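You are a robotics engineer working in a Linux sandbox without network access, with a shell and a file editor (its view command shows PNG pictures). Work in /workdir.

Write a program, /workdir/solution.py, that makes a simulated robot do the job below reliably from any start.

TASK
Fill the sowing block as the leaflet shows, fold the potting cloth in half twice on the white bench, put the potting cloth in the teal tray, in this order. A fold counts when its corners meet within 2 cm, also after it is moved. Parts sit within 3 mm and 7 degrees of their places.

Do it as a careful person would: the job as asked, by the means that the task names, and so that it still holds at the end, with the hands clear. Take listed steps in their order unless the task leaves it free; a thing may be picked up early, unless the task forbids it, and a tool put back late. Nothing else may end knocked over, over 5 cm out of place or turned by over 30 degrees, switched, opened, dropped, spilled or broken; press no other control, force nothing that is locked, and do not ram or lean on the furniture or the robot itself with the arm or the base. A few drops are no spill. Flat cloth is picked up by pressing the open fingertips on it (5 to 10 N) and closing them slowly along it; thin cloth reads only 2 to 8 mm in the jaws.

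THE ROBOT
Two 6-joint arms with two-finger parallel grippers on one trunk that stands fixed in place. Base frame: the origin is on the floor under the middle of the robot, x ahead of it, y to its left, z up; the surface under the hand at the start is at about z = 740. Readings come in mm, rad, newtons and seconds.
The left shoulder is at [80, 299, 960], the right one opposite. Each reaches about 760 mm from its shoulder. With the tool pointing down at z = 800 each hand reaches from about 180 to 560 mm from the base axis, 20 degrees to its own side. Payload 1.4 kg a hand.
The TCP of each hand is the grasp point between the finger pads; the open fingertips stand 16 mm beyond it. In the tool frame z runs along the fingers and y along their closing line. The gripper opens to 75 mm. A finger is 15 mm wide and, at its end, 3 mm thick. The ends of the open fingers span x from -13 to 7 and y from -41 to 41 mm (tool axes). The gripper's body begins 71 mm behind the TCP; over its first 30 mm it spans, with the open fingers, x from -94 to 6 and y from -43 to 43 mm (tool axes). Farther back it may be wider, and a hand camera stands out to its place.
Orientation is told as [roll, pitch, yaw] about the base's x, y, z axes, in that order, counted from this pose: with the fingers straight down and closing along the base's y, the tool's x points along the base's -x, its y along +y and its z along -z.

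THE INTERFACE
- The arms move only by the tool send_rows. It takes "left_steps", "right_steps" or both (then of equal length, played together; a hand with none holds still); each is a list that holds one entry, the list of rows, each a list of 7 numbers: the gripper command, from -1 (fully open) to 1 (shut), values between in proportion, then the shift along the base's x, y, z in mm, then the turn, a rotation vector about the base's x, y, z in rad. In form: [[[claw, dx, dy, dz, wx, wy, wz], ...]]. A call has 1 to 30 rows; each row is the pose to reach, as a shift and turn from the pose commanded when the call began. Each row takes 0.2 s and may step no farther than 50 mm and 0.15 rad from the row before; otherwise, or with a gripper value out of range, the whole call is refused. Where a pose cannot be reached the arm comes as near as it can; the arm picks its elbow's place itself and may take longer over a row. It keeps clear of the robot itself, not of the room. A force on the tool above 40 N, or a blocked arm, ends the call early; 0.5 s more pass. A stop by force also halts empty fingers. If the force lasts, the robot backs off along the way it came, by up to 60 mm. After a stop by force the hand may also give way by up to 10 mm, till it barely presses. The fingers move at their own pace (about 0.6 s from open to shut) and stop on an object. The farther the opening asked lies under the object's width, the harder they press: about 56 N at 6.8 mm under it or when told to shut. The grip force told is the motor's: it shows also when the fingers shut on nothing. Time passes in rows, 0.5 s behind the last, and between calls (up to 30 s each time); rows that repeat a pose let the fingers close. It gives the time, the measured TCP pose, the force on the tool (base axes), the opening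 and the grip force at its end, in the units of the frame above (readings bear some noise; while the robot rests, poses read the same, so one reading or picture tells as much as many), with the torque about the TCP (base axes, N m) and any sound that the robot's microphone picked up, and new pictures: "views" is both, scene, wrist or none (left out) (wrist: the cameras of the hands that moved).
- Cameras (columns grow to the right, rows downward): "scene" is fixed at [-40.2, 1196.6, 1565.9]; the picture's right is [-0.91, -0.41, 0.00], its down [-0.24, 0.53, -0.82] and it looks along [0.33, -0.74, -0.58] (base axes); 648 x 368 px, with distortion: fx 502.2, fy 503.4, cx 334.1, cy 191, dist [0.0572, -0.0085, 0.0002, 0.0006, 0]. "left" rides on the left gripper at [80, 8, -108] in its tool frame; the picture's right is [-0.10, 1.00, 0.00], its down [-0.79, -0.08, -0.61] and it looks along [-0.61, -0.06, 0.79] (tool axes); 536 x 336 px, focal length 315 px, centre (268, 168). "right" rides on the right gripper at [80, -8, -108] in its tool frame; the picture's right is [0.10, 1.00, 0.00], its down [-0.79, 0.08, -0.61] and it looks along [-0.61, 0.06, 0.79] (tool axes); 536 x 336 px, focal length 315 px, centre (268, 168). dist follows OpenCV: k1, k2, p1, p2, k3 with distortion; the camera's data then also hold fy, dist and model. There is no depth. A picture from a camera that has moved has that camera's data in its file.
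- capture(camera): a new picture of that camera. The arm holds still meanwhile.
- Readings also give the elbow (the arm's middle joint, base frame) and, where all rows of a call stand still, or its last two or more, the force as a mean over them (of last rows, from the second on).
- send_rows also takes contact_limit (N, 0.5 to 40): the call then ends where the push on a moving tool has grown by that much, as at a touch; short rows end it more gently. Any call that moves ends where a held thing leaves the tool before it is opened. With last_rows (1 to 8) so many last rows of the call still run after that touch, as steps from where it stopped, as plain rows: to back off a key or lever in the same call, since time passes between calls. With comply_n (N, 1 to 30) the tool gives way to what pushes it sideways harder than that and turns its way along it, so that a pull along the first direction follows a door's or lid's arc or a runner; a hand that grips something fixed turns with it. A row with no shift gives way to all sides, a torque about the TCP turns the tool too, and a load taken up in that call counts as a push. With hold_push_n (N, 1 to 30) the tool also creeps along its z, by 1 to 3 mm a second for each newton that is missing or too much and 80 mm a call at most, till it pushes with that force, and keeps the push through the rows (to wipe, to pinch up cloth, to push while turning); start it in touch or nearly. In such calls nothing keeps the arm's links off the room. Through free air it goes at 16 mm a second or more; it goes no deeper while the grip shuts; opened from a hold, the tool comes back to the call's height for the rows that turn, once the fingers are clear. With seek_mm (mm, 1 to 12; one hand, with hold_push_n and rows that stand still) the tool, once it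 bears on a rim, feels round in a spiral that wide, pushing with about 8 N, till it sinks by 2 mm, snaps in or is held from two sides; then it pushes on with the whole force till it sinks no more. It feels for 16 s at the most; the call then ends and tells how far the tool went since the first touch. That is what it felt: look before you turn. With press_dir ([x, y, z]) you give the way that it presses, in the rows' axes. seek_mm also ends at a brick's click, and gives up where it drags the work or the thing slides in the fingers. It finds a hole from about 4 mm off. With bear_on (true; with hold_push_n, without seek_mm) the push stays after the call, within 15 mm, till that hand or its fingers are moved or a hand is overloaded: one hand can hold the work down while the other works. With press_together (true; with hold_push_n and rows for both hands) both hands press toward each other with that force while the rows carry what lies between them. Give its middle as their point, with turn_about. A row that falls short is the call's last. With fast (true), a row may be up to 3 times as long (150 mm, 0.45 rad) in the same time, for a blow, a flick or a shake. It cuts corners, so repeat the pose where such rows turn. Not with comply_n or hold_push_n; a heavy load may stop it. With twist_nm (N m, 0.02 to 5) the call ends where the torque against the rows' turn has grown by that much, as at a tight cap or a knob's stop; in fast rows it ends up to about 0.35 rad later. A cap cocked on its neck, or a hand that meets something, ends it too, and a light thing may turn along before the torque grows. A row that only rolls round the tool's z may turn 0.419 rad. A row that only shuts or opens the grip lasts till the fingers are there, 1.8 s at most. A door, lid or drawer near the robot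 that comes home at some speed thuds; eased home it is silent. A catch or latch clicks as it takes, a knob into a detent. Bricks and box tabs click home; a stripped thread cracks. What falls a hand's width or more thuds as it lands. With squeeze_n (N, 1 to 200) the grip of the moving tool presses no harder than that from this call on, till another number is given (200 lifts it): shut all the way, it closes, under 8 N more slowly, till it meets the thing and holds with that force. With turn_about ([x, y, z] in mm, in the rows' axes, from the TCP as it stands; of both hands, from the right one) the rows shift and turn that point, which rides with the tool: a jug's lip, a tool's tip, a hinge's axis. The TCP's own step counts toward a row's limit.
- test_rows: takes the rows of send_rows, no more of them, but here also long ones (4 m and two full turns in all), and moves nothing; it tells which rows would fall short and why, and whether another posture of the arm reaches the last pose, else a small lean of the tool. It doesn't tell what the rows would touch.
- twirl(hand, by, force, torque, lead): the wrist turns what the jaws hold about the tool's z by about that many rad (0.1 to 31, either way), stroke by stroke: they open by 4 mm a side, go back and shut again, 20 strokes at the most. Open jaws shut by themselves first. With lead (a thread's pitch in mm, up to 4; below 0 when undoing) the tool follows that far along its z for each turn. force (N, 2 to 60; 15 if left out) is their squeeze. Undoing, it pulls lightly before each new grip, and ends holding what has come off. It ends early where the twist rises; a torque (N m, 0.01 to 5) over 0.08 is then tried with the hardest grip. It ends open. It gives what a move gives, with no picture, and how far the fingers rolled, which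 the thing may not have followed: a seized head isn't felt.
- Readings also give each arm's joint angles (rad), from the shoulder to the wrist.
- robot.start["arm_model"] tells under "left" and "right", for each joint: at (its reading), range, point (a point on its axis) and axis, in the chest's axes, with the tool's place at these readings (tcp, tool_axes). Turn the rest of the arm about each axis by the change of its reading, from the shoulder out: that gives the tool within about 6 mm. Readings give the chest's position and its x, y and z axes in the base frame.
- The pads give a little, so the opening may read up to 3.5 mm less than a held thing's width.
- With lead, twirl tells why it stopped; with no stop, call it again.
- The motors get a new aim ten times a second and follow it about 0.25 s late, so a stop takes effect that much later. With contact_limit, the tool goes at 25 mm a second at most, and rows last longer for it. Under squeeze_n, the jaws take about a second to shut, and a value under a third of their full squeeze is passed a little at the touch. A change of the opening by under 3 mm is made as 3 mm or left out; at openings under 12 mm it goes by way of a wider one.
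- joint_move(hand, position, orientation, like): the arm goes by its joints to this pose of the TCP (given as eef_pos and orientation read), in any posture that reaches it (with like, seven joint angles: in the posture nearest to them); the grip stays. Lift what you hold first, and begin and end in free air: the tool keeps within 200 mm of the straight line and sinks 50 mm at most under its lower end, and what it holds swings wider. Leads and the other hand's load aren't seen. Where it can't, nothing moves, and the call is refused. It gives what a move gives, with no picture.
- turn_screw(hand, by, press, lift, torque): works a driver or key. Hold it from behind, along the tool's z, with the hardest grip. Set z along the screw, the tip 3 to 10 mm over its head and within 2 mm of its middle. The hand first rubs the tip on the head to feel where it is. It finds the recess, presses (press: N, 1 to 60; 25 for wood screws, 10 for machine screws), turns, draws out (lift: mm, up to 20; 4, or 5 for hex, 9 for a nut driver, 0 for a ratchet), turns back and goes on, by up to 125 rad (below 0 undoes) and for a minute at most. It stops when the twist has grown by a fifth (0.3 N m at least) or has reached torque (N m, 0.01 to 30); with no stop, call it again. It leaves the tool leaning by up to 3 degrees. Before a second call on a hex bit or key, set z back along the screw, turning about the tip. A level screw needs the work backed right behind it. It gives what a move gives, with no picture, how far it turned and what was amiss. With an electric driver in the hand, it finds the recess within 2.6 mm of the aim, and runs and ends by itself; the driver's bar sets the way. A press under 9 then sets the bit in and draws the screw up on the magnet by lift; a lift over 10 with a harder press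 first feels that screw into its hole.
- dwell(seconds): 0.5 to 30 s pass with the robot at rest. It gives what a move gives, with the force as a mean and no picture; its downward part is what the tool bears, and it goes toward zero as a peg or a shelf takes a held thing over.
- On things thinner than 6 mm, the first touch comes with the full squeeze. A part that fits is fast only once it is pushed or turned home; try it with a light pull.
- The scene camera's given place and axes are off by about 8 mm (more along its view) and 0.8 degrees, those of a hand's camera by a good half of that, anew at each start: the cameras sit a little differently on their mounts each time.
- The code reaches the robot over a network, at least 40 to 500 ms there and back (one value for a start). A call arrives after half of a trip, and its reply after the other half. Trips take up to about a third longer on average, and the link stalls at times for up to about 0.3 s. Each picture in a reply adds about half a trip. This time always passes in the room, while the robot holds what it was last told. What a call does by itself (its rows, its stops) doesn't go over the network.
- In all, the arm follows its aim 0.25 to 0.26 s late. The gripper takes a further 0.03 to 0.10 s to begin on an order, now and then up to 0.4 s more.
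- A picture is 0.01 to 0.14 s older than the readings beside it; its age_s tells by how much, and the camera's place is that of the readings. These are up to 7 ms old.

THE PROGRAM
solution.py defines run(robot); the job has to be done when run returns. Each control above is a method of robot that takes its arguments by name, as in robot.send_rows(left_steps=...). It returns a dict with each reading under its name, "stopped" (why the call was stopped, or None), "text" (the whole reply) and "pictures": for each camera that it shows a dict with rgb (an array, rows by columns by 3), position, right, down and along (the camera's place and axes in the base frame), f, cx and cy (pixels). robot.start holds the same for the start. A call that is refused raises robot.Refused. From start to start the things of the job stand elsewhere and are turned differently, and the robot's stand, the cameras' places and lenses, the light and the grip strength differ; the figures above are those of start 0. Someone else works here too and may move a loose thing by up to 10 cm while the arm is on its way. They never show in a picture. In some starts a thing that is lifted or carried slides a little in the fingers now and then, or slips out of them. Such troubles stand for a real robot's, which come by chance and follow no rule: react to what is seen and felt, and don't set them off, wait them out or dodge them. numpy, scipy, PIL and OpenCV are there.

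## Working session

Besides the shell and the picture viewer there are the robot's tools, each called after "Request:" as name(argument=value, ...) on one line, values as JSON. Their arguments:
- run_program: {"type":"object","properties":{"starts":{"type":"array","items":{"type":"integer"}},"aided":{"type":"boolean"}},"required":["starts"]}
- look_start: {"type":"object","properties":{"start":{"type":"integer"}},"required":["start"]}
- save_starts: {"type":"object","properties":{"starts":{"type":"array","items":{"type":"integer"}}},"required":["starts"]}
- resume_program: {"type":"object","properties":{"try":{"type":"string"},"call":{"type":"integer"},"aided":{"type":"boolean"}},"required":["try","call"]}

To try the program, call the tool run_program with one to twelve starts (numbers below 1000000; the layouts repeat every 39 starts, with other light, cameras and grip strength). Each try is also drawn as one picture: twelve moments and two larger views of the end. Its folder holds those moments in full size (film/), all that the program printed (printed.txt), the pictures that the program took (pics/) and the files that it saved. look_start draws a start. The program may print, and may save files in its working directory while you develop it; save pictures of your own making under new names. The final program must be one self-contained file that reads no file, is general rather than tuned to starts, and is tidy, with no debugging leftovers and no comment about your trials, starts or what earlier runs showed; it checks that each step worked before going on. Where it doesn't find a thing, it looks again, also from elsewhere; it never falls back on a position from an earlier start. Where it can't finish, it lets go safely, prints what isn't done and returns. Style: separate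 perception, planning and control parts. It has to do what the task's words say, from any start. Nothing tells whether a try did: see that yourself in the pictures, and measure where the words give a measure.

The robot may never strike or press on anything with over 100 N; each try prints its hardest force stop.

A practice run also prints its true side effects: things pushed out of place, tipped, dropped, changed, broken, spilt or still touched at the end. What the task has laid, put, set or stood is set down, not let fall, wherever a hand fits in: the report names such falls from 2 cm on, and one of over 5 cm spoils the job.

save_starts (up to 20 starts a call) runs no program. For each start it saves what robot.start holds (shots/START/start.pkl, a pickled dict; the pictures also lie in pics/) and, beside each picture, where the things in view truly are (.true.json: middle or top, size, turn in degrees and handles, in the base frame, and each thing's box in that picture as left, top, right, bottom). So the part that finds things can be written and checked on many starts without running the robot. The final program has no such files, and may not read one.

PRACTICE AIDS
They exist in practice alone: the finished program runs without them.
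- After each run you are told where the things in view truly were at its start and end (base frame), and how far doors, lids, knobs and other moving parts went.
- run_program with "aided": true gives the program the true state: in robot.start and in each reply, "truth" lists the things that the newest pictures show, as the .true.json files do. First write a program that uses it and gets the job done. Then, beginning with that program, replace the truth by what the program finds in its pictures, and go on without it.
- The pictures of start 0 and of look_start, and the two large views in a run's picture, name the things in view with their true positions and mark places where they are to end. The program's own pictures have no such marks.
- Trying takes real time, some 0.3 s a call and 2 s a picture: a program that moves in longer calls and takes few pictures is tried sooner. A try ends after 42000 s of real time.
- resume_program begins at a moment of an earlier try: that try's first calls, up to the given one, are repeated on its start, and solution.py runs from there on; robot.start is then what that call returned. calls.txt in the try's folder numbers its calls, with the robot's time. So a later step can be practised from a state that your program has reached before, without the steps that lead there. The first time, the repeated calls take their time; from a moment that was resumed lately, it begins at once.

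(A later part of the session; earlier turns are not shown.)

```bash
cd /workdir && ls -la . src dev && wc -l src/*.py
```

```text
.:
total 124
drwxr-xr-x 10 agent agent  4096 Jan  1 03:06 .
drwxr-xr-x 22 root  root   4096 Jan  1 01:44 ..
drwxr-xr-x  2 agent agent  4096 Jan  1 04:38 __pycache__
drwxr-xr-x  2 agent agent  4096 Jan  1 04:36 dev
drwxr-xr-x  2 agent agent  4096 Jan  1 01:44 pics
drwxr-xr-x 35 agent agent  4096 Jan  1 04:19 runs
drwxr-xr-x 41 agent agent  4096 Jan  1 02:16 shots
-rw-r--r--  1 agent agent 78853 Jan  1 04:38 solution.py
drwxr-xr-x  2 agent agent  4096 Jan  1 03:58 src
drwxr-xr-x  3 agent agent  4096 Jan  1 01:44 start0
drwxr-xr-x  2 agent agent  4096 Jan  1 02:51 view

dev:
total 812
drwxr-xr-x  2 agent agent   4096 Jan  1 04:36 .
drwxr-xr-x 10 agent agent   4096 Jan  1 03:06 ..
-rw-r--r--  1 agent agent   1283 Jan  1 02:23 _kin_part.py
-rwxr-xr-x  1 agent agent    374 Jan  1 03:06 build.sh
-rw-r--r--  1 agent agent 525545 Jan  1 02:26 calib.pkl
-rw-r--r--  1 agent agent   6480 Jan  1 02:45 clothlib.py
-rw-r--r--  1 agent agent   2089 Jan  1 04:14 common.py
-rw-r--r--  1 agent agent   1423 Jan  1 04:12 devhead.py
-rw-r--r--  1 agent agent   1144 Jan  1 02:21 e1.py
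-rw-r--r--  1 agent agent   1303 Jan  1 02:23 e2.py
-rw-r--r--  1 agent agent   1295 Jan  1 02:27 e3.py
-rw-r--r--  1 agent agent    116 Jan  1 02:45 e4.py
-rw-r--r--  1 agent agent   1242 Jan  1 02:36 e5.py
-rw-r--r--  1 agent agent    538 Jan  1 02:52 e6.py
-rw-r--r--  1 agent agent    786 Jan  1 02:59 e7.py
-rw-r--r--  1 agent agent   1769 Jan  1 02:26 errmodel.py
-rw-r--r--  1 agent agent   1454 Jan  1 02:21 explib.py
-rw-r--r--  1 agent agent   2707 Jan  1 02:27 explib2.py
-rw-r--r--  1 agent agent   4099 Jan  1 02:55 finger.pkl
-rw-r--r--  1 agent agent   5531 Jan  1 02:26 fitblock.py
-rw-r--r--  1 agent agent   4205 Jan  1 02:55 fitfinger.py
-rw-r--r--  1 agent agent   2378 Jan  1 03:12 fitprof.py
-rw-r--r--  1 agent agent   1490 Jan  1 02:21 kin.py
-rw-r--r--  1 agent agent  78479 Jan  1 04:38 lib.py
-rw-r--r--  1 agent agent   1810 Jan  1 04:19 off.py
-rw-r--r--  1 agent agent    646 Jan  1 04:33 pic.py
-rw-r--r--  1 agent agent    707 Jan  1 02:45 show.py
-rw-r--r--  1 agent agent    973 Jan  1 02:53 t1.py
-rw-r--r--  1 agent agent    759 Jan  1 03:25 t10.py
-rw-r--r--  1 agent agent    916 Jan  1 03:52 t11.py
-rw-r--r--  1 agent agent    634 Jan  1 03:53 t12.py
-rw-r--r--  1 agent agent   1052 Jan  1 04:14 t13.py
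-rw-r--r--  1 agent agent   1811 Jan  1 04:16 t14.py
-rw-r--r--  1 agent agent   2640 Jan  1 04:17 t15.py
-rw-r--r--  1 agent agent    540 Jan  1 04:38 t16.py
-rw-r--r--  1 agent agent   1064 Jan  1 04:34 t17.py
-rw-r--r--  1 agent agent    416 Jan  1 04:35 t18.py
-rw-r--r--  1 agent agent    785 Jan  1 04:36 t19.py
-rw-r--r--  1 agent agent    515 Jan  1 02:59 t2.py
-rw-r--r--  1 agent agent    872 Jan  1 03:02 t3.py
-rw-r--r--  1 agent agent   1088 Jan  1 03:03 t4.py
-rw-r--r--  1 agent agent    822 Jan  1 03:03 t5.py
-rw-r--r--  1 agent agent    611 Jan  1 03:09 t6.py
-rw-r--r--  1 agent agent    840 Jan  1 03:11 t7.py
-rw-r--r--  1 agent agent    618 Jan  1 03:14 t8.py
-rw-r--r--  1 agent agent    754 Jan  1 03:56 t9.py
-rwxr-xr-x  1 agent agent    345 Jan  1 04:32 tr.sh
-rw-r--r--  1 agent agent    643 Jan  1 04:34 tt.py
-rw-r--r--  1 agent agent    559 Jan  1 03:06 x1.py
-rw-r--r--  1 agent agent   1412 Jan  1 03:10 x2.py
-rw-r--r--  1 agent agent    813 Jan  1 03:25 x3.py
-rw-r--r--  1 agent agent    374 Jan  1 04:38 x4.py

src:
total 100
drwxr-xr-x  2 agent agent  4096 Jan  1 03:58 .
drwxr-xr-x 10 agent agent  4096 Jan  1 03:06 ..
-rw-r--r--  1 agent agent  6303 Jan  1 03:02 00_head.py
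-rw-r--r--  1 agent agent  4562 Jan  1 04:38 10_things.py
-rw-r--r--  1 agent agent  5647 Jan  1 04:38 12_parts.py
-rw-r--r--  1 agent agent 15416 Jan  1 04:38 20_see.py
-rw-r--r--  1 agent agent  6120 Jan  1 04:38 25_seeparts.py
-rw-r--r--  1 agent agent  6278 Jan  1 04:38 40_plan.py
-rw-r--r--  1 agent agent  8021 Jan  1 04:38 44_grasps.py
-rw-r--r--  1 agent agent  6488 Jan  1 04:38 60_control.py
-rw-r--r--  1 agent agent 10587 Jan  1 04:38 70_survey.py
-rw-r--r--  1 agent agent  7634 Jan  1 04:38 74_fill.py
  151 src/00_head.py
   96 src/10_things.py
   90 src/12_parts.py
  294 src/20_see.py
  111 src/25_seeparts.py
  113 src/40_plan.py
  161 src/44_grasps.py
  142 src/60_control.py
  184 src/70_survey.py
  168 src/74_fill.py
 1510 total
```

```bash
cd /workdir && cat src/00_head.py src/10_things.py src/12_parts.py
```

```text
"""Fill the sowing block, fold the potting cloth twice and put it in the teal tray.

Lengths are in mm and angles in rad. Poses are 4x4 matrices, in the base frame unless said otherwise.
The file runs from geometry and the models of the things through perception, planning and control to the job.
"""
import itertools
from dataclasses import dataclass

import cv2
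import numpy as np
from scipy.optimize import least_squares
from scipy.spatial.transform import Rotation

DEG = np.pi / 180
UP = np.array([0.0, 0.0, 1.0])


class Failure(Exception):
    """A step that did not work."""


# ======================================================================================================
# Geometry
# ======================================================================================================

def rot(vector):
    return Rotation.from_rotvec(vector).as_matrix()


def rotvec(matrix):
    return Rotation.from_matrix(matrix).as_rotvec()


def unit(vectors):
    return vectors / np.maximum(np.linalg.norm(vectors, axis=-1, keepdims=True), 1e-9)


def wrap(angle):
    return (angle + np.pi) % (2 * np.pi) - np.pi


def heading(vector):
    return np.arctan2(vector[..., 1], vector[..., 0])


def grid_of(*axes):
    """All combinations of the values on the axes, one to a row."""
    return np.stack(np.meshgrid(*axes, indexing="ij"), -1).reshape(-1, len(axes)).astype(float)


def about(axis, angles):
    """Turns about a coordinate axis, for one angle or an array of them."""
    i, j = (axis + 1) % 3, (axis + 2) % 3
    turns = np.zeros(np.shape(angles) + (3, 3))
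    turns[..., axis, axis] = 1
    turns[..., i, i] = turns[..., j, j] = np.cos(angles)
    turns[..., j, i] = np.sin(angles)
    turns[..., i, j] = -np.sin(angles)
    return turns


def pose_of(position, axes=np.eye(3)):
    position = np.asarray(position, float)
    pose = np.zeros(np.broadcast_shapes(position.shape[:-1], axes.shape[:-2]) + (4, 4))
    pose[..., :3, :3], pose[..., :3, 3], pose[..., 3, 3] = axes, position, 1
    return pose


def apply(pose, points):
    """Points given in the pose's frame, in the outer frame; a stack of poses gives a stack of points."""
    points = np.asarray(points, float)
    origin = pose[..., :3, 3] if points.ndim == 1 else pose[..., None, :3, 3]
    return points @ np.swapaxes(pose[..., :3, :3], -1, -2) + origin


def nudged(pose, twist):
    """The pose shifted by twist[:3] and turned about its own origin by twist[3:], in outer axes."""
    return pose_of(pose[:3, 3] + twist[:3], rot(twist[3:]) @ pose[:3, :3])


def twist_between(start, end):
    return np.r_[end[:3, 3] - start[:3, 3], rotvec(end[:3, :3] @ start[:3, :3].T)]


def shifted(pose, shift):
    return pose_of(pose[..., :3, 3] + shift, pose[..., :3, :3])


def tool_pose(position, yaw=0.0, tilt=0.0, lean=0.0):
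    """Fingers down and closing across the yaw; tilt points them ahead, lean to the left."""
    return pose_of(position, about(2, yaw) @ about(0, lean) @ about(1, np.pi - np.asarray(tilt)))


def poses_between(start, end, step, turn=0.12):
    """Evenly spaced poses after start up to end."""
    twist = twist_between(start, end)
    count = max(1, int(np.ceil(max(np.linalg.norm(twist[:3]) / step, np.linalg.norm(twist[3:]) / turn))))
    return [nudged(start, twist * k / count) for k in range(1, count + 1)]


class Kinematics:
    """An arm as heading, shoulder, elbow, wrist pitch, wrist swing and roll; works on stacks of poses."""

    LIMITS = np.array([[-2.4, 2.4], [-1.45, 1.95], [0.36, 2.7], [-1.2, 1.72], [-1.45, 1.45], [-1.93, 1.93]])

    def __init__(self, start, side):
        model = start["arm_model"][side]
        points, axes = np.array(model["point"]), np.array(model["axis"])
        wrist = points[5] + axes[5] * ((points[6] - points[5]) @ axes[5])
        self.base = np.array(start["chest position"]) + [points[0, 0], points[0, 1], points[1, 2]]
        self.setback = np.linalg.norm((points[1] - points[0])[:2])
        self.links = np.linalg.norm([points[3] - points[1], points[4] - points[3], wrist - points[4]], axis=1)
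        self.hand = np.array(model["tool_axes"]) @ (model["tcp"] - wrist)

    def chain(self, joints):
        """The places of shoulder, elbow, wrist pitch joint and wrist centre."""
        pitch = np.cumsum(joints[..., 1:4], -1)
        zero = np.zeros_like(pitch[..., :1])
        out = self.setback + np.cumsum(np.concatenate([zero, self.links * np.sin(pitch)], -1), -1)
        up = np.cumsum(np.concatenate([zero, self.links * np.cos(pitch)], -1), -1)
        return self.base + np.stack([out * np.cos(joints[..., :1]), out * np.sin(joints[..., :1]), up], -1)

    def forward(self, joints):
        axes = (about(2, joints[..., 0]) @ about(1, joints[..., 1:4].sum(-1))
                @ about(0, joints[..., 4]) @ about(2, joints[..., 5]))
        return pose_of(self.chain(joints)[..., 3, :] + axes @ self.hand, axes)

    def inverse(self, pose):
        wrist = apply(pose, -self.hand) - self.base
        bearing = heading(wrist)
        axes = about(2, -bearing) @ pose[..., :3, :3]
        pitch = np.arctan2(axes[..., 0, 2], axes[..., 2, 2]) % (2 * np.pi)
        swing = -np.arcsin(np.clip(axes[..., 1, 2], -1, 1))
        roll = np.arctan2(axes[..., 1, 0], axes[..., 1, 1])
        upper, fore, last = self.links
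        out = np.hypot(wrist[..., 0], wrist[..., 1]) - self.setback - last * np.sin(pitch)
        up = wrist[..., 2] - last * np.cos(pitch)
        elbow = np.arccos(np.clip((out**2 + up**2 - upper**2 - fore**2) / (2 * upper * fore), -1, 1))
        shoulder = np.arctan2(out, up) - np.arctan2(fore * np.sin(elbow), upper + fore * np.cos(elbow))
        return np.stack([bearing, shoulder, elbow, pitch - shoulder - elbow, swing, roll], -1)

    def levers(self, joints):
        """How hard the hand's weight turns each joint, in units of a 300 mm lever."""
        pose, chain = self.forward(joints), self.chain(joints)
        arms = apply(pose, [-44.0, 0.0, -130.0])[..., None, :] - chain
        plane = about(2, joints[..., 0])
        swing_axis = (plane @ about(1, joints[..., 1:4].sum(-1)))[..., 0]
        axes = np.stack([plane[..., 1]] * 3 + [swing_axis], -2)
        levers = np.zeros(joints.shape)
        levers[..., 1:5] = (np.cross(arms, -UP) * axes).sum(-1) / 300
        return levers


# ======================================================================================================
# The things: hand, block and parts
# ======================================================================================================

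BENCH = 740.0
TRUNK_MIDDLE, TRUNK_HALF = np.array([0.0, 0.0, 827.0]), np.array([160.0, 430.0, 33.0])


def line_points(start, end, step):
    """Points along a line, away from its ends, and its direction at each."""
    start, end = np.asarray(start, float), np.asarray(end, float)
    count = max(2, int(np.linalg.norm(end - start) / step))
    shares = np.arange(1, count + 1)[:, None] / (count + 1)
    return start + (end - start) * shares, np.tile(unit(end - start), (count, 1))


def joined(pieces):
    return tuple(np.concatenate(column) for column in zip(*pieces))


class Hand:
    """The gripper's shape in the tool frame."""

    OPEN = 75.0
    TIP = 16.0
    FINGER_OUTLINE = np.array([[6.4, 23, -50], [6, 7.2, -11.3], [5.9, 2.4, 16], [5, 0, 16], [-5.2, 0, 16],
                               [-17.2, 0, 2.9], [-40.7, 0, -33]])

    @classmethod
    def outline(cls, gap):
        corners = [(cls.FINGER_OUTLINE + [0, gap / 2, 0]) * [1, side, 1] for side in (1, -1)]
        return joined(line_points(a, b, 2.5) for finger in corners for a, b in zip(finger, finger[1:]))

    @classmethod
    def hulls(cls, gap):
        """Convex pieces that together cover what the hand's own camera sees of it."""
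        tip = [[6, 0, 16], [6, 2.4, 16], [-5.2, 0, 16], [-17.2, 0, 2.9], [6, 7.2, -11.3], [6, 0, -11.3], [-27, 0, -12]]
        root = [[6, 7.2, -11.3], [6, 0, -11.3], [-27, 0, -12], [6.4, 23, -50], [6.4, 24, -70], [6, 0, -70], [-65, 0, -70]]
        plate = grid_of([8, -30], [-70, 70], [-63, -75])
        return [(np.array(piece) + [0, gap / 2, 0]) * [1, side, 1] for piece in (tip, root) for side in (1, -1)] + [plate]

    @classmethod
    def balls(cls, gap):
        """Rows of x, y, z and radius that fill the fingers, the body and the camera."""
        rows = []
        for z in (14.5, 9, 2, -6, -15, -25, -36, -48, -58):
            back = np.interp(z, [-47, -33, -14, 4, 16], [-88, -58, -38, -19, -7])
            radius = np.interp(z, [-50, -11, 16], [23, 7.2, 2.6]) / 2
            for x in np.linspace(back + radius, 6 - radius, int((6 - back) / (4 + radius)) + 1):
                rows += [[x, side * (gap / 2 + radius), z, radius] for side in (1, -1)]
        rows += [[x, y, -77, 15] for x in (-82, -57, -32, -7) for y in (-42, -14, 14, 42)]
        rows += [[x, 0, -122, 9] for x in (0, 18, 36, 54, 72)]
        return np.array(rows + [[90, 0, -122, 24], [-44, 0, -115, 36], [-44, 0, -185, 70]])


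class Block:
    """The sowing block. Its frame lies in the middle of its top, with y toward the colour marks."""

    HALF = np.array([128.0, 58.0])
    HEIGHT = 28.0
    TOP = BENCH + HEIGHT
    CHAMFER = 1.2
    HOLE_DEPTH = 18.0
    HOLES = np.array([[x, y, 0.0] for y in (30, -30) for x in (-102, -51, 0, 51, 102)])
    BORES = np.array([24, 24, 24, 24, 24, 38, 32, 28, 31, 26]) / 2
    CORNERS = np.c_[HALF * [[-1, -1], [1, -1], [1, 1], [-1, 1]], np.zeros(4)]

    @classmethod
    def outline(cls, eye):
        """The edges seen from a point: points and directions."""
        pieces = []
        for a, b in zip(cls.CORNERS, np.roll(cls.CORNERS, -1, 0)):
            pieces.append(line_points(a, b, 4))
            if (eye - a) @ np.cross(b - a, UP) > 0:
                pieces.append(line_points(a - cls.HEIGHT * UP, b - cls.HEIGHT * UP, 4))
        for hole in cls.HOLES[:5]:
            mark = hole + [[-12, 16.5, 0.2], [12, 16.5, 0.2], [12, 25, 0.2], [-12, 25, 0.2]]
            pieces += [line_points(a, b, 3) for a, b in zip(mark, np.roll(mark, -1, 0))]
        turns = about(2, np.arange(32) * np.pi / 16)
        for hole, bore in zip(cls.HOLES, cls.BORES):
            inner = hole + turns[..., 0] * bore - cls.CHAMFER * UP
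            covered = ((eye - inner) * turns[..., 0]).sum(1) > (eye - inner)[:, 2]
            pieces.append((np.where(covered[:, None], hole + turns[..., 0] * (bore + cls.CHAMFER), inner), turns[..., 1]))
        return joined(pieces)

    @classmethod
    def hull(cls):
        return np.r_[cls.CORNERS, cls.CORNERS - cls.HEIGHT * UP]

    @classmethod
    def distance(cls, points):
        """Distance from points in the block's frame to its body."""
        beyond = np.abs(points + cls.HEIGHT / 2 * UP) - np.r_[cls.HALF, cls.HEIGHT / 2]
        return np.linalg.norm(np.maximum(beyond, 0), axis=-1) + np.minimum(beyond.max(-1), 0)


class Part:
    """A turned part. Its frame lies in the middle of its foot, with z along its axis.

    It is held at the height grip. The profile lists height, radius and the material from there on, from the foot's
    rim up to the top.
    """

    def __init__(self, name, hole, grip, profile):
        self.name, self.hole, self.grip = name, hole, grip
        self.profile = np.array([(0, 0)] + [row[:2] for row in profile] + [(profile[-1][0], 0)], float)
        self.materials = [profile[0][2]] + [row[2] for row in profile]
        self.height, self.width = self.profile[-1, 0], 2 * self.profile[:, 1].max()
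        self.normals = unit(np.diff(self.profile, axis=0)[:, ::-1] * [-1, 1])
        heights = np.linspace(4, self.height - 4, 10)
        self.bands = np.c_[heights, self.radius(heights)]
        self.band_materials = [self.materials[k - 1] for k in np.searchsorted(self.profile[:, 0], heights)]
        heights = np.linspace(0, self.height, 16)
        self.discs = np.c_[heights, np.max([self.radius(heights + offset) for offset in (-2, 0, 2)], 0)]

    def radius(self, z):
        return np.interp(z, self.profile[1:-1, 0], self.profile[1:-1, 1], left=0, right=0)

    def hides(self, points, eye):
        """Whether the part's own body lies between points on it and the eye."""
        ray = points[:, None] + unit(eye - points)[:, None] * np.geomspace(1.5, 70, 14)[:, None]
        return (np.hypot(ray[..., 0], ray[..., 1]) < self.radius(ray[..., 2]) - 0.25).any(1)

    def outline(self, eye, sunk=0.0):
        """The silhouette and the lines between materials above the height sunk, seen from a point: points and directions."""
        distance, bearing, pieces = np.hypot(eye[0], eye[1]), heading(eye), []
        for (z0, r0), (z1, r1), (up, out) in zip(self.profile, self.profile[1:], self.normals):
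            cosine = (out * r0 - up * (eye[2] - z0)) / (out * distance + 1e-9)
            if abs(cosine) < 1 and z1 - z0 > 3.5:
                for turn in about(2, bearing + np.arccos(cosine) * np.array([1, -1])):
                    pieces.append(line_points(turn @ [r0, 0, z0], turn @ [r1, 0, z1], 2))
        for k, (z, r) in enumerate(self.profile[1:-1]):
            turns = about(2, bearing + np.linspace(0, 2 * np.pi, int(2.5 * r) + 2, endpoint=False))
            points = turns @ [r, 0, z]
            below, above = (((eye - points) * (turns @ [out, 0, up])).sum(1) > 0 for up, out in self.normals[k:k + 2])
            shown = below | above if self.materials[k] != self.materials[k + 1] else below != above
            pieces.append((points[shown], turns[shown][..., 1]))
        points, directions = joined(pieces)
        shown = ~self.hides(points, eye) & (points[:, 2] >= sunk)
        return points[shown], directions[shown]

    def lying(self):
        """The part's pose as it lies with its middle over the origin and its top toward x."""
        z, r = self.profile.T
        middle = np.average(self.bands[:, 0], weights=self.bands[:, 1]**2)
        slopes = np.arange(-9, 9.5, 0.5)[:, None] * DEG
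        lifts = (r * np.cos(slopes) - (z - middle) * np.sin(slopes)).max(1)
        return pose_of(lifts.min() * UP, about(1, np.pi / 2 - slopes[lifts.argmin(), 0])) @ pose_of(-middle * UP)

    def distance(self, points):
        """Distance from points in the part's frame to its body."""
        beyond = np.maximum(np.hypot(points[:, 0], points[:, 1])[:, None] - self.discs[:, 1], 0)
        return np.hypot(beyond, points[:, 2:] - self.discs[:, 0]).min(1)

    def balls(self, pose):
        """Rows of x, y, z and radius that roughly fill the part."""
        rim = about(2, np.arange(6) * np.pi / 3) @ [self.profile[2, 1] - 4, 0, 4]
        return np.c_[apply(pose, np.r_[rim, self.bands[2:, :1] * UP]), np.r_[[4.5] * 6, self.bands[2:, 1]]]

    def hull(self, pose):
        turns = about(2, np.arange(8) * np.pi / 4)
        return apply(pose, np.concatenate([turns @ [1.08 * r, 0, z] for z, r in self.profile]))


def seed_tube(colour, hole):
    return Part(colour + " seed tube", hole, 50, [(0, 10.3, colour), (0.8, 11, colour), (39, 11, colour), (39.5, 12.2, colour),
                                                  (56, 12.2, colour), (58, 10.7, "label")])


# In the leaflet's order. Holes 0 to 4 lie by the colour marks, 5 to 9 in the other row, both from the red end.
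PARTS = [
    seed_tube("blue", 2), seed_tube("yellow", 1), seed_tube("red", 0), seed_tube("purple", 4), seed_tube("green", 3),
    Part("dust blower", 6, 43, [(0, 14, "rubber"), (1, 15, "rubber"), (23, 15.2, "rubber"), (28, 17.1, "rubber"),
                                (37, 18, "rubber"), (46, 16.8, "rubber"), (55.4, 11.6, "rubber"), (60, 4.6, "steel"),
                                (85, 1.4, "steel")]),
    Part("soil tamper", 5, 60, [(0, 17.3, "beech"), (0.8, 18, "beech"), (8.3, 18, "beech"), (12, 8, "beech"),
                                (47, 8, "beech"), (54, 11.5, "beech"), (65, 11.5, "beech"), (71, 7.5, "beech")]),
    Part("seedling dibber", 9, 43, [(0, 11, "grey"), (1.4, 12.1, "grey"), (47, 12.1, "grey"), (50.5, 9, "grey"),
                                    (50.6, 6, "brass"), (70, 5, "brass"), (88, 2.2, "brass")]),
    Part("dropper bottle", 8, 41, [(0, 12.5, "milky"), (1.8, 14.6, "milky"), (43, 14.6, "milky"), (47, 10, "milky"),
                                   (47.1, 8, "milky"), (57, 8, "milky"), (57.1, 4, "milky"), (79.5, 1.6, "milky")]),
    Part("leaf brush", 7, 41, [(0, 12, "black"), (1, 13, "black"), (39, 13, "black"), (42, 11, "steel"),
                               (52, 11, "bristle"), (70, 14, "bristle"), (80, 11, "bristle"), (83, 5, "bristle")]),
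]
```

```bash
cd /workdir && cat src/20_see.py src/25_seeparts.py
```

```text
# ======================================================================================================
# Perception: pictures and edges
# ======================================================================================================

def sample(image, pixels):
    """The image's values at sub-pixel places of any array shape; zero outside."""
    flat = np.zeros((-(-max(pixels.size, 2) // 1024) * 512, 2), np.float32)
    count = pixels.size // 2
    flat[:count] = pixels.reshape(-1, 2)
    values = cv2.remap(image, flat.reshape(-1, 512, 2), None, cv2.INTER_LINEAR)
    return values.reshape(len(flat), -1)[:count].reshape(pixels.shape[:-1] + image.shape[2:])


def soft(value, low, high):
    """0 at low, 1 at high, linear between."""
    return np.clip((value - low) / (high - low), 0, 1).astype(np.float32)


class Lens:
    """A pinhole camera model."""

    def __init__(self, picture):
        self.focal = picture["f"]
        self.centre = np.array([picture["cx"], picture["cy"]]) - 0.5
        self.shape = picture["rgb"].shape[:2]

    def project(self, camera, points):
        local = apply(np.linalg.inv(camera), points)
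        pixels = local[..., :2] / np.maximum(local[..., 2:], 1.0) * self.focal + self.centre
        return np.clip(pixels, -5000, 5000)

    def free_of(self, camera, hulls, margin=3):
        """1 where none of the convex bodies covers the picture, with a margin in pixels."""
        free = np.ones(self.shape, np.uint8)
        for hull in hulls:
            if apply(np.linalg.inv(camera), hull)[:, 2].min() > 5:
                cv2.fillConvexPoly(free, cv2.convexHull(np.round(self.project(camera, hull)).astype(np.int32)), 0)
        kernel = np.ones((2 * margin + 1,) * 2, np.uint8)
        return cv2.erode(free, kernel, borderType=cv2.BORDER_CONSTANT, borderValue=0).astype(np.float32)


class View:
    """A picture of a hand camera, with colours told relative to the bench's white."""

    def __init__(self, picture, rig, joints, gap, load=()):
        self.rig, self.lens, self.joints, self.gap, self.load = rig, rig.lens, joints, gap, load
        rgb = picture["rgb"].astype(np.float32)
        self.edges = cv2.GaussianBlur(np.sqrt(rgb + 8), (0, 0), 0.7)
        right, down = (cv2.Sobel(self.edges, -1, *order, scale=1 / 8) for order in ((1, 0), (0, 1)))
        self.tensor = cv2.GaussianBlur(np.dstack([(right * right).sum(2), (right * down).sum(2), (down * down).sum(2)]), (0, 0), 1.2)
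        self.place()
        smooth = cv2.GaussianBlur(rgb, (0, 0), 0.8) + 6
        relative = smooth / self.bench_white(smooth)
        self.light = relative.mean(2)
        self.red = np.log(relative[..., 0] / relative[..., 1])
        self.blue = np.log(relative[..., 2] / relative[..., 1])

    def place(self):
        """Take the camera's pose from the rig's present calibration."""
        self.tool = self.rig.tool(self.joints)
        self.camera = self.tool @ self.rig.mount
        pixels = grid_of(*map(np.arange, self.lens.shape))[:, ::-1]
        beyond = np.abs(self.on_plane(pixels, TRUNK_MIDDLE[2] + TRUNK_HALF[2]) - TRUNK_MIDDLE) - TRUNK_HALF
        past_trunk = (beyond[:, :2].max(1) > 8) | (self.camera[0, 3] > 250) | (self.camera[2, 3] < 860)
        self.free = self.lens.free_of(self.rig.mount, Hand.hulls(self.gap)) * past_trunk.reshape(self.lens.shape)

    def bench_white(self, rgb):
        pixels = grid_of(np.arange(0, self.lens.shape[1], 4), np.arange(0, self.lens.shape[0], 4))
        colours, spots = sample(rgb, pixels), self.on_plane(pixels, BENCH)
        plain = ((sample(self.free, pixels) > 0.5) & (colours.max(1) < 1.35 * colours.min(1)) & (colours[:, 1] > 100)
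                 & (np.abs(spots[:, 0] - 450) < 300) & (np.abs(spots[:, 1]) < 650))
        if plain.sum() > 150:
            self.rig.white = np.median(colours[plain], 0)
        return self.rig.white

    def project(self, points):
        return self.lens.project(self.camera, points)

    def on_plane(self, pixels, height):
        rays = np.concatenate([(pixels - self.lens.centre) / self.lens.focal, np.ones_like(pixels[..., :1])], -1)
        rays = rays @ self.camera[:3, :3].T
        return self.camera[:3, 3] + rays * (height - self.camera[2, 3]) / np.minimum(rays[..., 2:], -1e-3)

    def free_of(self, hulls, margin=2):
        return self.free * self.lens.free_of(self.camera, hulls, margin)

    def normals(self, points, directions):
        """Pixels of points on an edge, and the edge's normals in the picture."""
        pixels = self.project(points)
        along = unit(self.project(points + directions * 0.5) - pixels)
        return pixels, along[..., ::-1] * [1, -1]

    def find_edges(self, pixels, normals, reach):
        """Offset and weight of the strongest colour edge within reach along each normal."""
        steps = np.arange(-reach - 0.5, reach + 0.51, 0.25)
        profile = sample(self.edges, pixels[:, None] + steps[:, None] * normals[:, None])
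        slope, steps = np.linalg.norm(profile[:, 4:] - profile[:, :-4], axis=2), steps[2:-2]
        peak, strength = slope.argmax(1), slope.max(1)
        crest = np.maximum(slope - 0.8 * strength[:, None], 0) * (np.abs(steps - steps[peak, None]) < 1.1)
        offsets = (crest * steps).sum(1) / (crest.sum(1) + 1e-9)
        return offsets, np.minimum(strength / 1.2, 1) * (peak > 0) * (peak < len(steps) - 1)


@dataclass
class Fit:
    pose: np.ndarray
    covariance: np.ndarray
    support: float
    count: int


def spread_of(shift, turn, axes=np.eye(3)):
    """Information matrix of a pose known to these standard deviations along and about the axes."""
    scaled = np.kron(np.eye(2), axes) / np.r_[np.broadcast_to(shift, 3), np.broadcast_to(turn, 3)]
    return scaled @ scaled.T


def snap(view, usable, outline, pose, shifts):
    """Of the shifted poses, the one whose outline lies on the strongest edges, and that strength from 0 to 1."""
    points, directions = outline(apply(np.linalg.inv(pose), view.camera[:3, 3]))
    normals = view.normals(apply(pose, points), directions @ pose[:3, :3].T)[1]
    pixels = view.project(apply(pose, points) + shifts[:, None])
    step = np.linalg.norm(sample(view.edges, pixels + 0.8 * normals) - sample(view.edges, pixels - 0.8 * normals), axis=2)
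    seen = sample(usable, pixels)
    strengths = (seen * step / (step + 0.9)).sum(1) / (seen.sum(1) + 0.2 * len(points))
    return shifted(pose, shifts[strengths.argmax()]), strengths.max()


def align(sights, outline, pose, information, reaches, prior=None):
    """Move a thing's pose till its outline lies on the edges in the pictures.

    sights are pairs of a view and a mask of its usable pixels; information tells how firmly the pose is tied to
    the prior. The support is the share of the visible outline that ends on an edge.
    """
    prior = pose if prior is None else prior
    hessian, support, count = information, 0.0, 0
    for reach in reaches:
        found = []
        for view, usable in sights:
            points, directions = outline(apply(np.linalg.inv(pose), view.camera[:3, 3]))
            pixels, normals = view.normals(apply(pose, points), directions @ pose[:3, :3].T)
            seen = sample(usable, pixels) > 0.99
            offsets, weights = view.find_edges(pixels[seen], normals[seen], reach)
            found.append((view, points[seen], pixels[seen] + normals[seen] * offsets[:, None], normals[seen], weights))
        weights = np.concatenate([entry[4] for entry in found])

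        def misses(trial):
            return np.concatenate([((view.project(apply(trial, points)) - goals) * normals).sum(1)
                                   for view, points, goals, normals, _ in found])

        for _ in range(3):
            miss = misses(pose)
            slopes = np.array([(misses(nudged(pose, step)) - miss) / step.sum()
                               for step in np.diag([0.01] * 3 + [1e-4] * 3)])
            weighted = slopes * (weights**2 / (1 + (miss / max(reach / 4, 0.4))**2))
            hessian = weighted @ slopes.T + information
            pose = nudged(pose, -np.linalg.solve(hessian, weighted @ miss + information @ twist_between(prior, pose)))
        count = len(weights)
        support = ((np.abs(misses(pose)) < 0.8) & (weights > 0.2)).sum() / max(count, 1)
    return Fit(pose, np.linalg.inv(hessian), support, count)


# ======================================================================================================
# Perception: the block, and what it tells about the arms
# ======================================================================================================

def levelled(block):
    return pose_of([*block[:2, 3], Block.TOP], about(2, heading(block[:3, 0])))


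def search_block(view, usable, middle, span, yaws):
    """The likeliest level pose of the block's pattern of wood and holes, within span of middle."""
    cell = 4.0
    wood = soft(view.red, 0.15, 0.3) * soft(-view.blue, 0.15, 0.3) * soft(view.light, 0.12, 0.2) * soft(view.light, 0.8, 0.6)
    around_light = cv2.morphologyEx(view.light, cv2.MORPH_CLOSE, np.ones((41, 41), np.uint8))
    evidence = np.dstack([2 * wood - 1, soft(view.light / around_light, 0.85, 0.55) * 2]) * usable[..., None]
    offsets = np.arange(-(span + 160) // cell, (span + 160) // cell + 1) * cell
    spots = grid_of(middle[0] + offsets, middle[1] + offsets, [Block.TOP]).reshape(len(offsets), -1, 3)
    woods, darks = cv2.split(sample(evidence, view.project(spots)))
    stencil = grid_of(np.arange(-38, 39) * cell, np.arange(-38, 39) * cell, [0])
    inside = (np.abs(spots[..., :2] - middle[:2]) <= span).all(-1)
    toward = -view.camera[:3, 2]
    best = (-np.inf, None)
    for yaw in yaws:
        local = stencil @ about(2, yaw)
        rim = (np.linalg.norm(local[:, None] - Block.HOLES, axis=2) - Block.BORES).min(1)
        edge = (np.abs(local[:, :2]) - Block.HALF).max(1)
        zones = [(edge < -2) & (rim > 2), (edge > 4) & (edge < 14) & (stencil @ toward < 0), rim < -2]
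        top, around, holes = ((zone / zone.sum()).reshape(77, 77).astype(np.float32) for zone in zones)
        score = np.where(inside, cv2.filter2D(woods, -1, top - 0.5 * around) + cv2.filter2D(darks, -1, holes - top), -9)
        if score.max() > best[0]:
            best = (score.max(), pose_of(spots[np.unravel_index(score.argmax(), score.shape)], about(2, yaw)))
    return best[1]


def find_block(view, usable_at, middle, span, yaws, flips=(0.0,)):
    """The best edge fit of the block around the search's result, which may be a hole's pitch off.

    usable_at gives the usable pixels for a pose of the block, or for an unknown one.
    """
    guess = search_block(view, usable_at(None), middle, span, yaws)
    guesses = [guess @ pose_of([slide, 0, 0], about(2, flip)) for slide in (0, -51, 51) for flip in flips]
    fits = [align([(view, usable_at(guess))], Block.outline, guess, spread_of(25, 4 * DEG), (9, 6, 4, 3, 2, 1.5))
            for guess in guesses]
    return max(fits, key=lambda fit: fit.support * min(fit.count, 200))


class Rig:
    """Where an arm's tool and camera truly are, given its joint readings.

    The errors are a shift of the base, joint offsets, sag under the hand's weight and a twist of the tool.
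    """

    SPREAD = np.r_[[4.0] * 3, np.array([1.2] * 5 + [3.0]) * DEG, [1.2 * DEG] * 4, [1.5] * 3, [0.4 * DEG] * 3]

    def __init__(self, start, side):
        picture = start["pictures"][side]
        self.kinematics, self.lens = Kinematics(start, side), Lens(picture)
        self.errors = np.zeros(len(self.SPREAD))
        self.white = np.full(3, 180.0, np.float32)
        axes = rot(rotvec(np.array([picture["right"], picture["down"], picture["along"]]).T))
        self.mount = np.linalg.inv(read_pose(start, side)) @ pose_of(picture["position"], axes)

    def bend(self, joints, errors):
        return errors[3:9] + self.kinematics.levers(joints) * np.r_[0, errors[9:13], 0]

    def tool(self, joints, errors=None):
        errors = self.errors if errors is None else errors
        flange = self.kinematics.forward(joints + self.bend(joints, errors))
        return shifted(flange, errors[:3]) @ pose_of(errors[13:16], rot(errors[16:]))

    def joints_for(self, tool):
        """The readings at which the tool truly has this pose."""
        flange = shifted(tool, -self.errors[:3]) @ np.linalg.inv(pose_of(self.errors[13:16], rot(self.errors[16:])))
        true = self.kinematics.inverse(flange)
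        return true - self.bend(true - self.bend(true, self.errors), self.errors)

    def fit_mount(self, view):
        """Correct the camera's place on the hand by the fingers' outline; tells whether that was found."""
        points, directions = Hand.outline(view.gap)
        pixels, normals = view.normals(apply(view.tool, points), directions @ view.tool[:3, :3].T)
        grey = cv2.GaussianBlur(view.edges.mean(2), (0, 0), 2)
        slope = np.dstack([cv2.Sobel(grey, -1, 1, 0), cv2.Sobel(grey, -1, 0, 1)])
        shifts = grid_of(*[np.arange(-12, 12.1, 1.5)] * 3)
        across = (sample(slope, view.project(apply(view.tool, points + shifts[:, None]))) * normals).sum(2)
        guess = view.tool @ pose_of(shifts[np.minimum(np.abs(across), 3).sum(1).argmax()])
        fit = align([(view, self.lens.free_of(view.camera, []))], lambda eye: (points, directions), guess,
                    spread_of(8, 0.4 * DEG), (5, 3, 2, 1.5), view.tool)
        if fit.support > 0.6:
            self.mount = np.linalg.inv(fit.pose) @ view.camera
            view.place()
        return fit.support > 0.6


def read_pose(reply, side):
    axes = Rotation.from_euler("xyz", reply[side + "_orientation"]).as_matrix() @ about(1, np.pi)
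    return pose_of(reply[side + "_eef_pos"], axes)


class Sighting:
    """The block's pose as one camera saw it, with the means to weigh a miss against it."""

    def __init__(self, view, fit):
        self.view, self.seen = view, np.linalg.inv(view.camera) @ fit.pose
        lever = fit.pose[:3, 3] - apply(view.tool, [0, 0, -170])
        play = np.block([[np.eye(3), np.cross(np.eye(3), lever).T], [np.zeros((3, 3)), np.eye(3)]])
        play = play * np.r_[[0.5] * 3, [0.12 * DEG] * 3]
        self.whiten = np.linalg.inv(np.linalg.cholesky(fit.covariance + play @ play.T))

    def miss(self, errors, block):
        rig = self.view.rig
        return self.whiten @ twist_between(block, rig.tool(self.view.joints, errors) @ rig.mount @ self.seen)


def calibrate(rigs, sightings, block):
    """Fit the rigs' errors and the block's place to the sightings; gives the block and each sighting's miss."""
    size = len(Rig.SPREAD)

    def unpack(values):
        errors = {rig: values[3 + k * size:3 + (k + 1) * size] * Rig.SPREAD for k, rig in enumerate(rigs)}
        return errors, pose_of([values[0], values[1], Block.TOP], about(2, values[2] / 100))

    def misses(values):
        errors, pose = unpack(values)
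        return np.concatenate([sighting.miss(errors[sighting.view.rig], pose) for sighting in sightings] + [values[3:]])

    guess = np.concatenate([block[:2, 3], [100 * heading(block[:3, 0])]] + [rig.errors / Rig.SPREAD for rig in rigs])
    solution = least_squares(misses, guess, loss="soft_l1", f_scale=2.5, max_nfev=15)
    errors, block = unpack(solution.x)
    for rig in rigs:
        rig.errors = errors[rig]
    return block, np.linalg.norm(solution.fun[:6 * len(sightings)].reshape(-1, 6), axis=1)


# ======================================================================================================
# Perception: the parts
# ======================================================================================================

# Logarithms of red to green, of blue to green and of the brightness, each relative to the bench.
COLOURS = {
    "red": (0.95, -0.08, -0.65), "yellow": (0.2, -1.1, -0.33), "blue": (-0.41, 0.52, -0.5), "green": (-0.48, -0.42, -0.75),
    "purple": (0.4, 0.58, -0.8), "rubber": (0.64, -0.5, -0.5), "steel": (0.03, -0.02, -0.35), "beech": (0.18, -0.28, -0.2),
    "grey": (-0.03, 0.03, -0.55), "brass": (0.25, -0.93, -0.6), "milky": (0.01, 0.0, -0.2), "black": (0.02, 0.02, -1.25),
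    "bristle": (0.14, -0.23, -0.35),
}


def likeness(view, material):
    """How well each pixel's colour fits a material, from 0 to 1; saturation may differ more than hue."""
    red, blue, light = COLOURS[material]
    strength = np.hypot(red, blue)
    along = ((view.red - red) * red + (view.blue - blue) * blue) / strength / (0.06 + 0.25 * strength)
    across = ((view.red - red) * blue - (view.blue - blue) * red) / strength / (0.06 + 0.1 * strength)
    return np.exp(-0.5 * (along**2 + across**2 + ((np.log(view.light) - light) / 0.45)**2)).astype(np.float32)


def part_scores(sights, part, poses):
    """For each pose, how well the part's colours and sides would match the pictures, from 0 to 1."""
    feet, axes = poses[:, None, :3, 3], poses[:, None, :3, 2]
    heights, radii = part.bands[:, :1], part.bands[:, 1:]
    total, weight = np.zeros(len(poses)), np.zeros(len(poses))
    for view, usable in sights:
        near = np.flatnonzero(sample(cv2.dilate(usable, np.ones((41, 41))), view.project((feet + axes * 35)[:, 0])))
        centres, ray = feet[near] + axes[near] * heights, view.camera[:3, 3] - feet[near] - axes[near] * 35
        side = unit(np.cross(axes[near], ray))
        front = np.cross(side, axes[near])
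        faces = np.stack([view.project(centres + radii * (0.83 * front + way * side)) for way in (0.55, -0.55)])
        rims = np.stack([view.project(centres + radii * way * side) for way in (1, -1)])
        materials = np.array(part.band_materials)
        colour = np.zeros(faces.shape[:-1])
        for material in set(part.band_materials):
            colour[..., materials == material] = sample(likeness(view, material), faces[:, :, materials == material])
        across = unit(rims[0] - rims[1])
        products = np.stack([across[..., 0]**2, 2 * across[..., 0] * across[..., 1], across[..., 1]**2], -1)
        edge = soft(np.sqrt(np.maximum((sample(view.tensor, rims) * products).sum(-1), 0)), 0.05, 0.4)
        face_seen, rim_seen = sample(usable, faces), sample(usable, rims)
        colour = (colour * face_seen).sum((0, 2)) / (face_seen.sum((0, 2)) + 1)
        edges = (edge * rim_seen).sum(2) / (rim_seen.sum(2) + 0.5)
        share = face_seen.mean((0, 2)) * soft(np.linalg.norm(ray[:, 0], axis=1), 900, 400)
        total[near] += share * np.sqrt(colour * np.sqrt(edges.prod(0)))
        weight[near] += share
    return total / (weight + 0.25)


def peaks(poses, scores, count, apart=15):
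    """The best poses that lie apart from each other."""
    scores, best = scores.copy(), []
    middles = apply(poses, [0, 0, 35])
    for _ in range(count):
        k = scores.argmax()
        best.append(poses[k])
        scores[np.linalg.norm(middles - middles[k], axis=1) < apart] = -1
    return best


def level_shifts(span, step):
    offsets = np.arange(-span, span + 0.1, step)
    return grid_of(offsets, offsets, [0])


def fit_part(sights, part, guess, information, sunk=0.0):
    """Align a part from a guessed pose; gives the fit and a rating of it from 0 to 1."""
    fit = align(sights, lambda eye: part.outline(eye, sunk), guess, information, (4, 3, 2, 1.5))
    return fit, float(np.sqrt(fit.support * part_scores(sights, part, fit.pose[None])[0]))


def search_part(sights, part, poses, information, count):
    """The best rated fit that starts from one of the poses."""
    scores = np.concatenate([part_scores(sights, part, poses[k:k + 20000]) for k in range(0, len(poses), 20000)])
    fits = []
    for peak in peaks(poses, scores, count, 25):
        guesses = shifted(peak, level_shifts(3, 1.5))
        fits.append(fit_part(sights, part, guesses[part_scores(sights, part, guesses).argmax()], information))
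    return max(fits, key=lambda found: found[1])


def shown_share(view, usable, part, pose):
    points = part.outline(apply(np.linalg.inv(pose), view.camera[:3, 3]))[0]
    return (sample(usable, view.project(apply(pose, points))) > 0.99).mean()


def fit_held(view, part, gripped):
    """The part's pose in the tool frame. It may have slid from the pose it was gripped in, or clearly swung."""
    axes, sights = view.tool[:3, :3], [(view, view.free)]

    def snapped(swing, span, step):
        offsets = np.arange(-span, span + 0.1, step)
        guess = view.tool @ pose_of([0, 0, 0], about(1, swing)) @ gripped
        return snap(view, view.free, part.outline, guess, grid_of(offsets, [-0.4, 0, 0.4], offsets) @ axes.T)

    def aligned(guess, swing):
        return align(sights, part.outline, guess, spread_of([0.7, 0.5, 0.7], [0.4 * DEG, swing, 0.4 * DEG], axes), (2, 1.5))

    fit = aligned(snapped(0, 5, 0.4)[0], 0.1 * DEG)
    say('  held',twist_between(gripped,np.linalg.inv(view.tool)@fit.pose)/[1,1,1,DEG,DEG,DEG],round(fit.support,2),view.gap)  # DEV
    if fit.support < 0.75:
        guess = max((snapped(swing, 16, 0.8) for swing in np.arange(-30, 31, 5) * DEG), key=lambda found: found[1])[0]
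        slid = aligned(snap(view, view.free, part.outline, guess, level_shifts(0.9, 0.3)[:, [0, 2, 1]] @ axes.T)[0], 3 * DEG)
        say('  slid?',twist_between(gripped,np.linalg.inv(view.tool)@slid.pose)/[1,1,1,DEG,DEG,DEG],round(slid.support,2),'SLID'*int(slid.support>fit.support+.2))  # DEV
        if slid.support > fit.support + 0.2:
            fit = slid
    mark(view,'held',part.outline,fit.pose)  # DEV
    return np.linalg.inv(view.tool) @ fit.pose if fit.support > 0.45 else gripped
```

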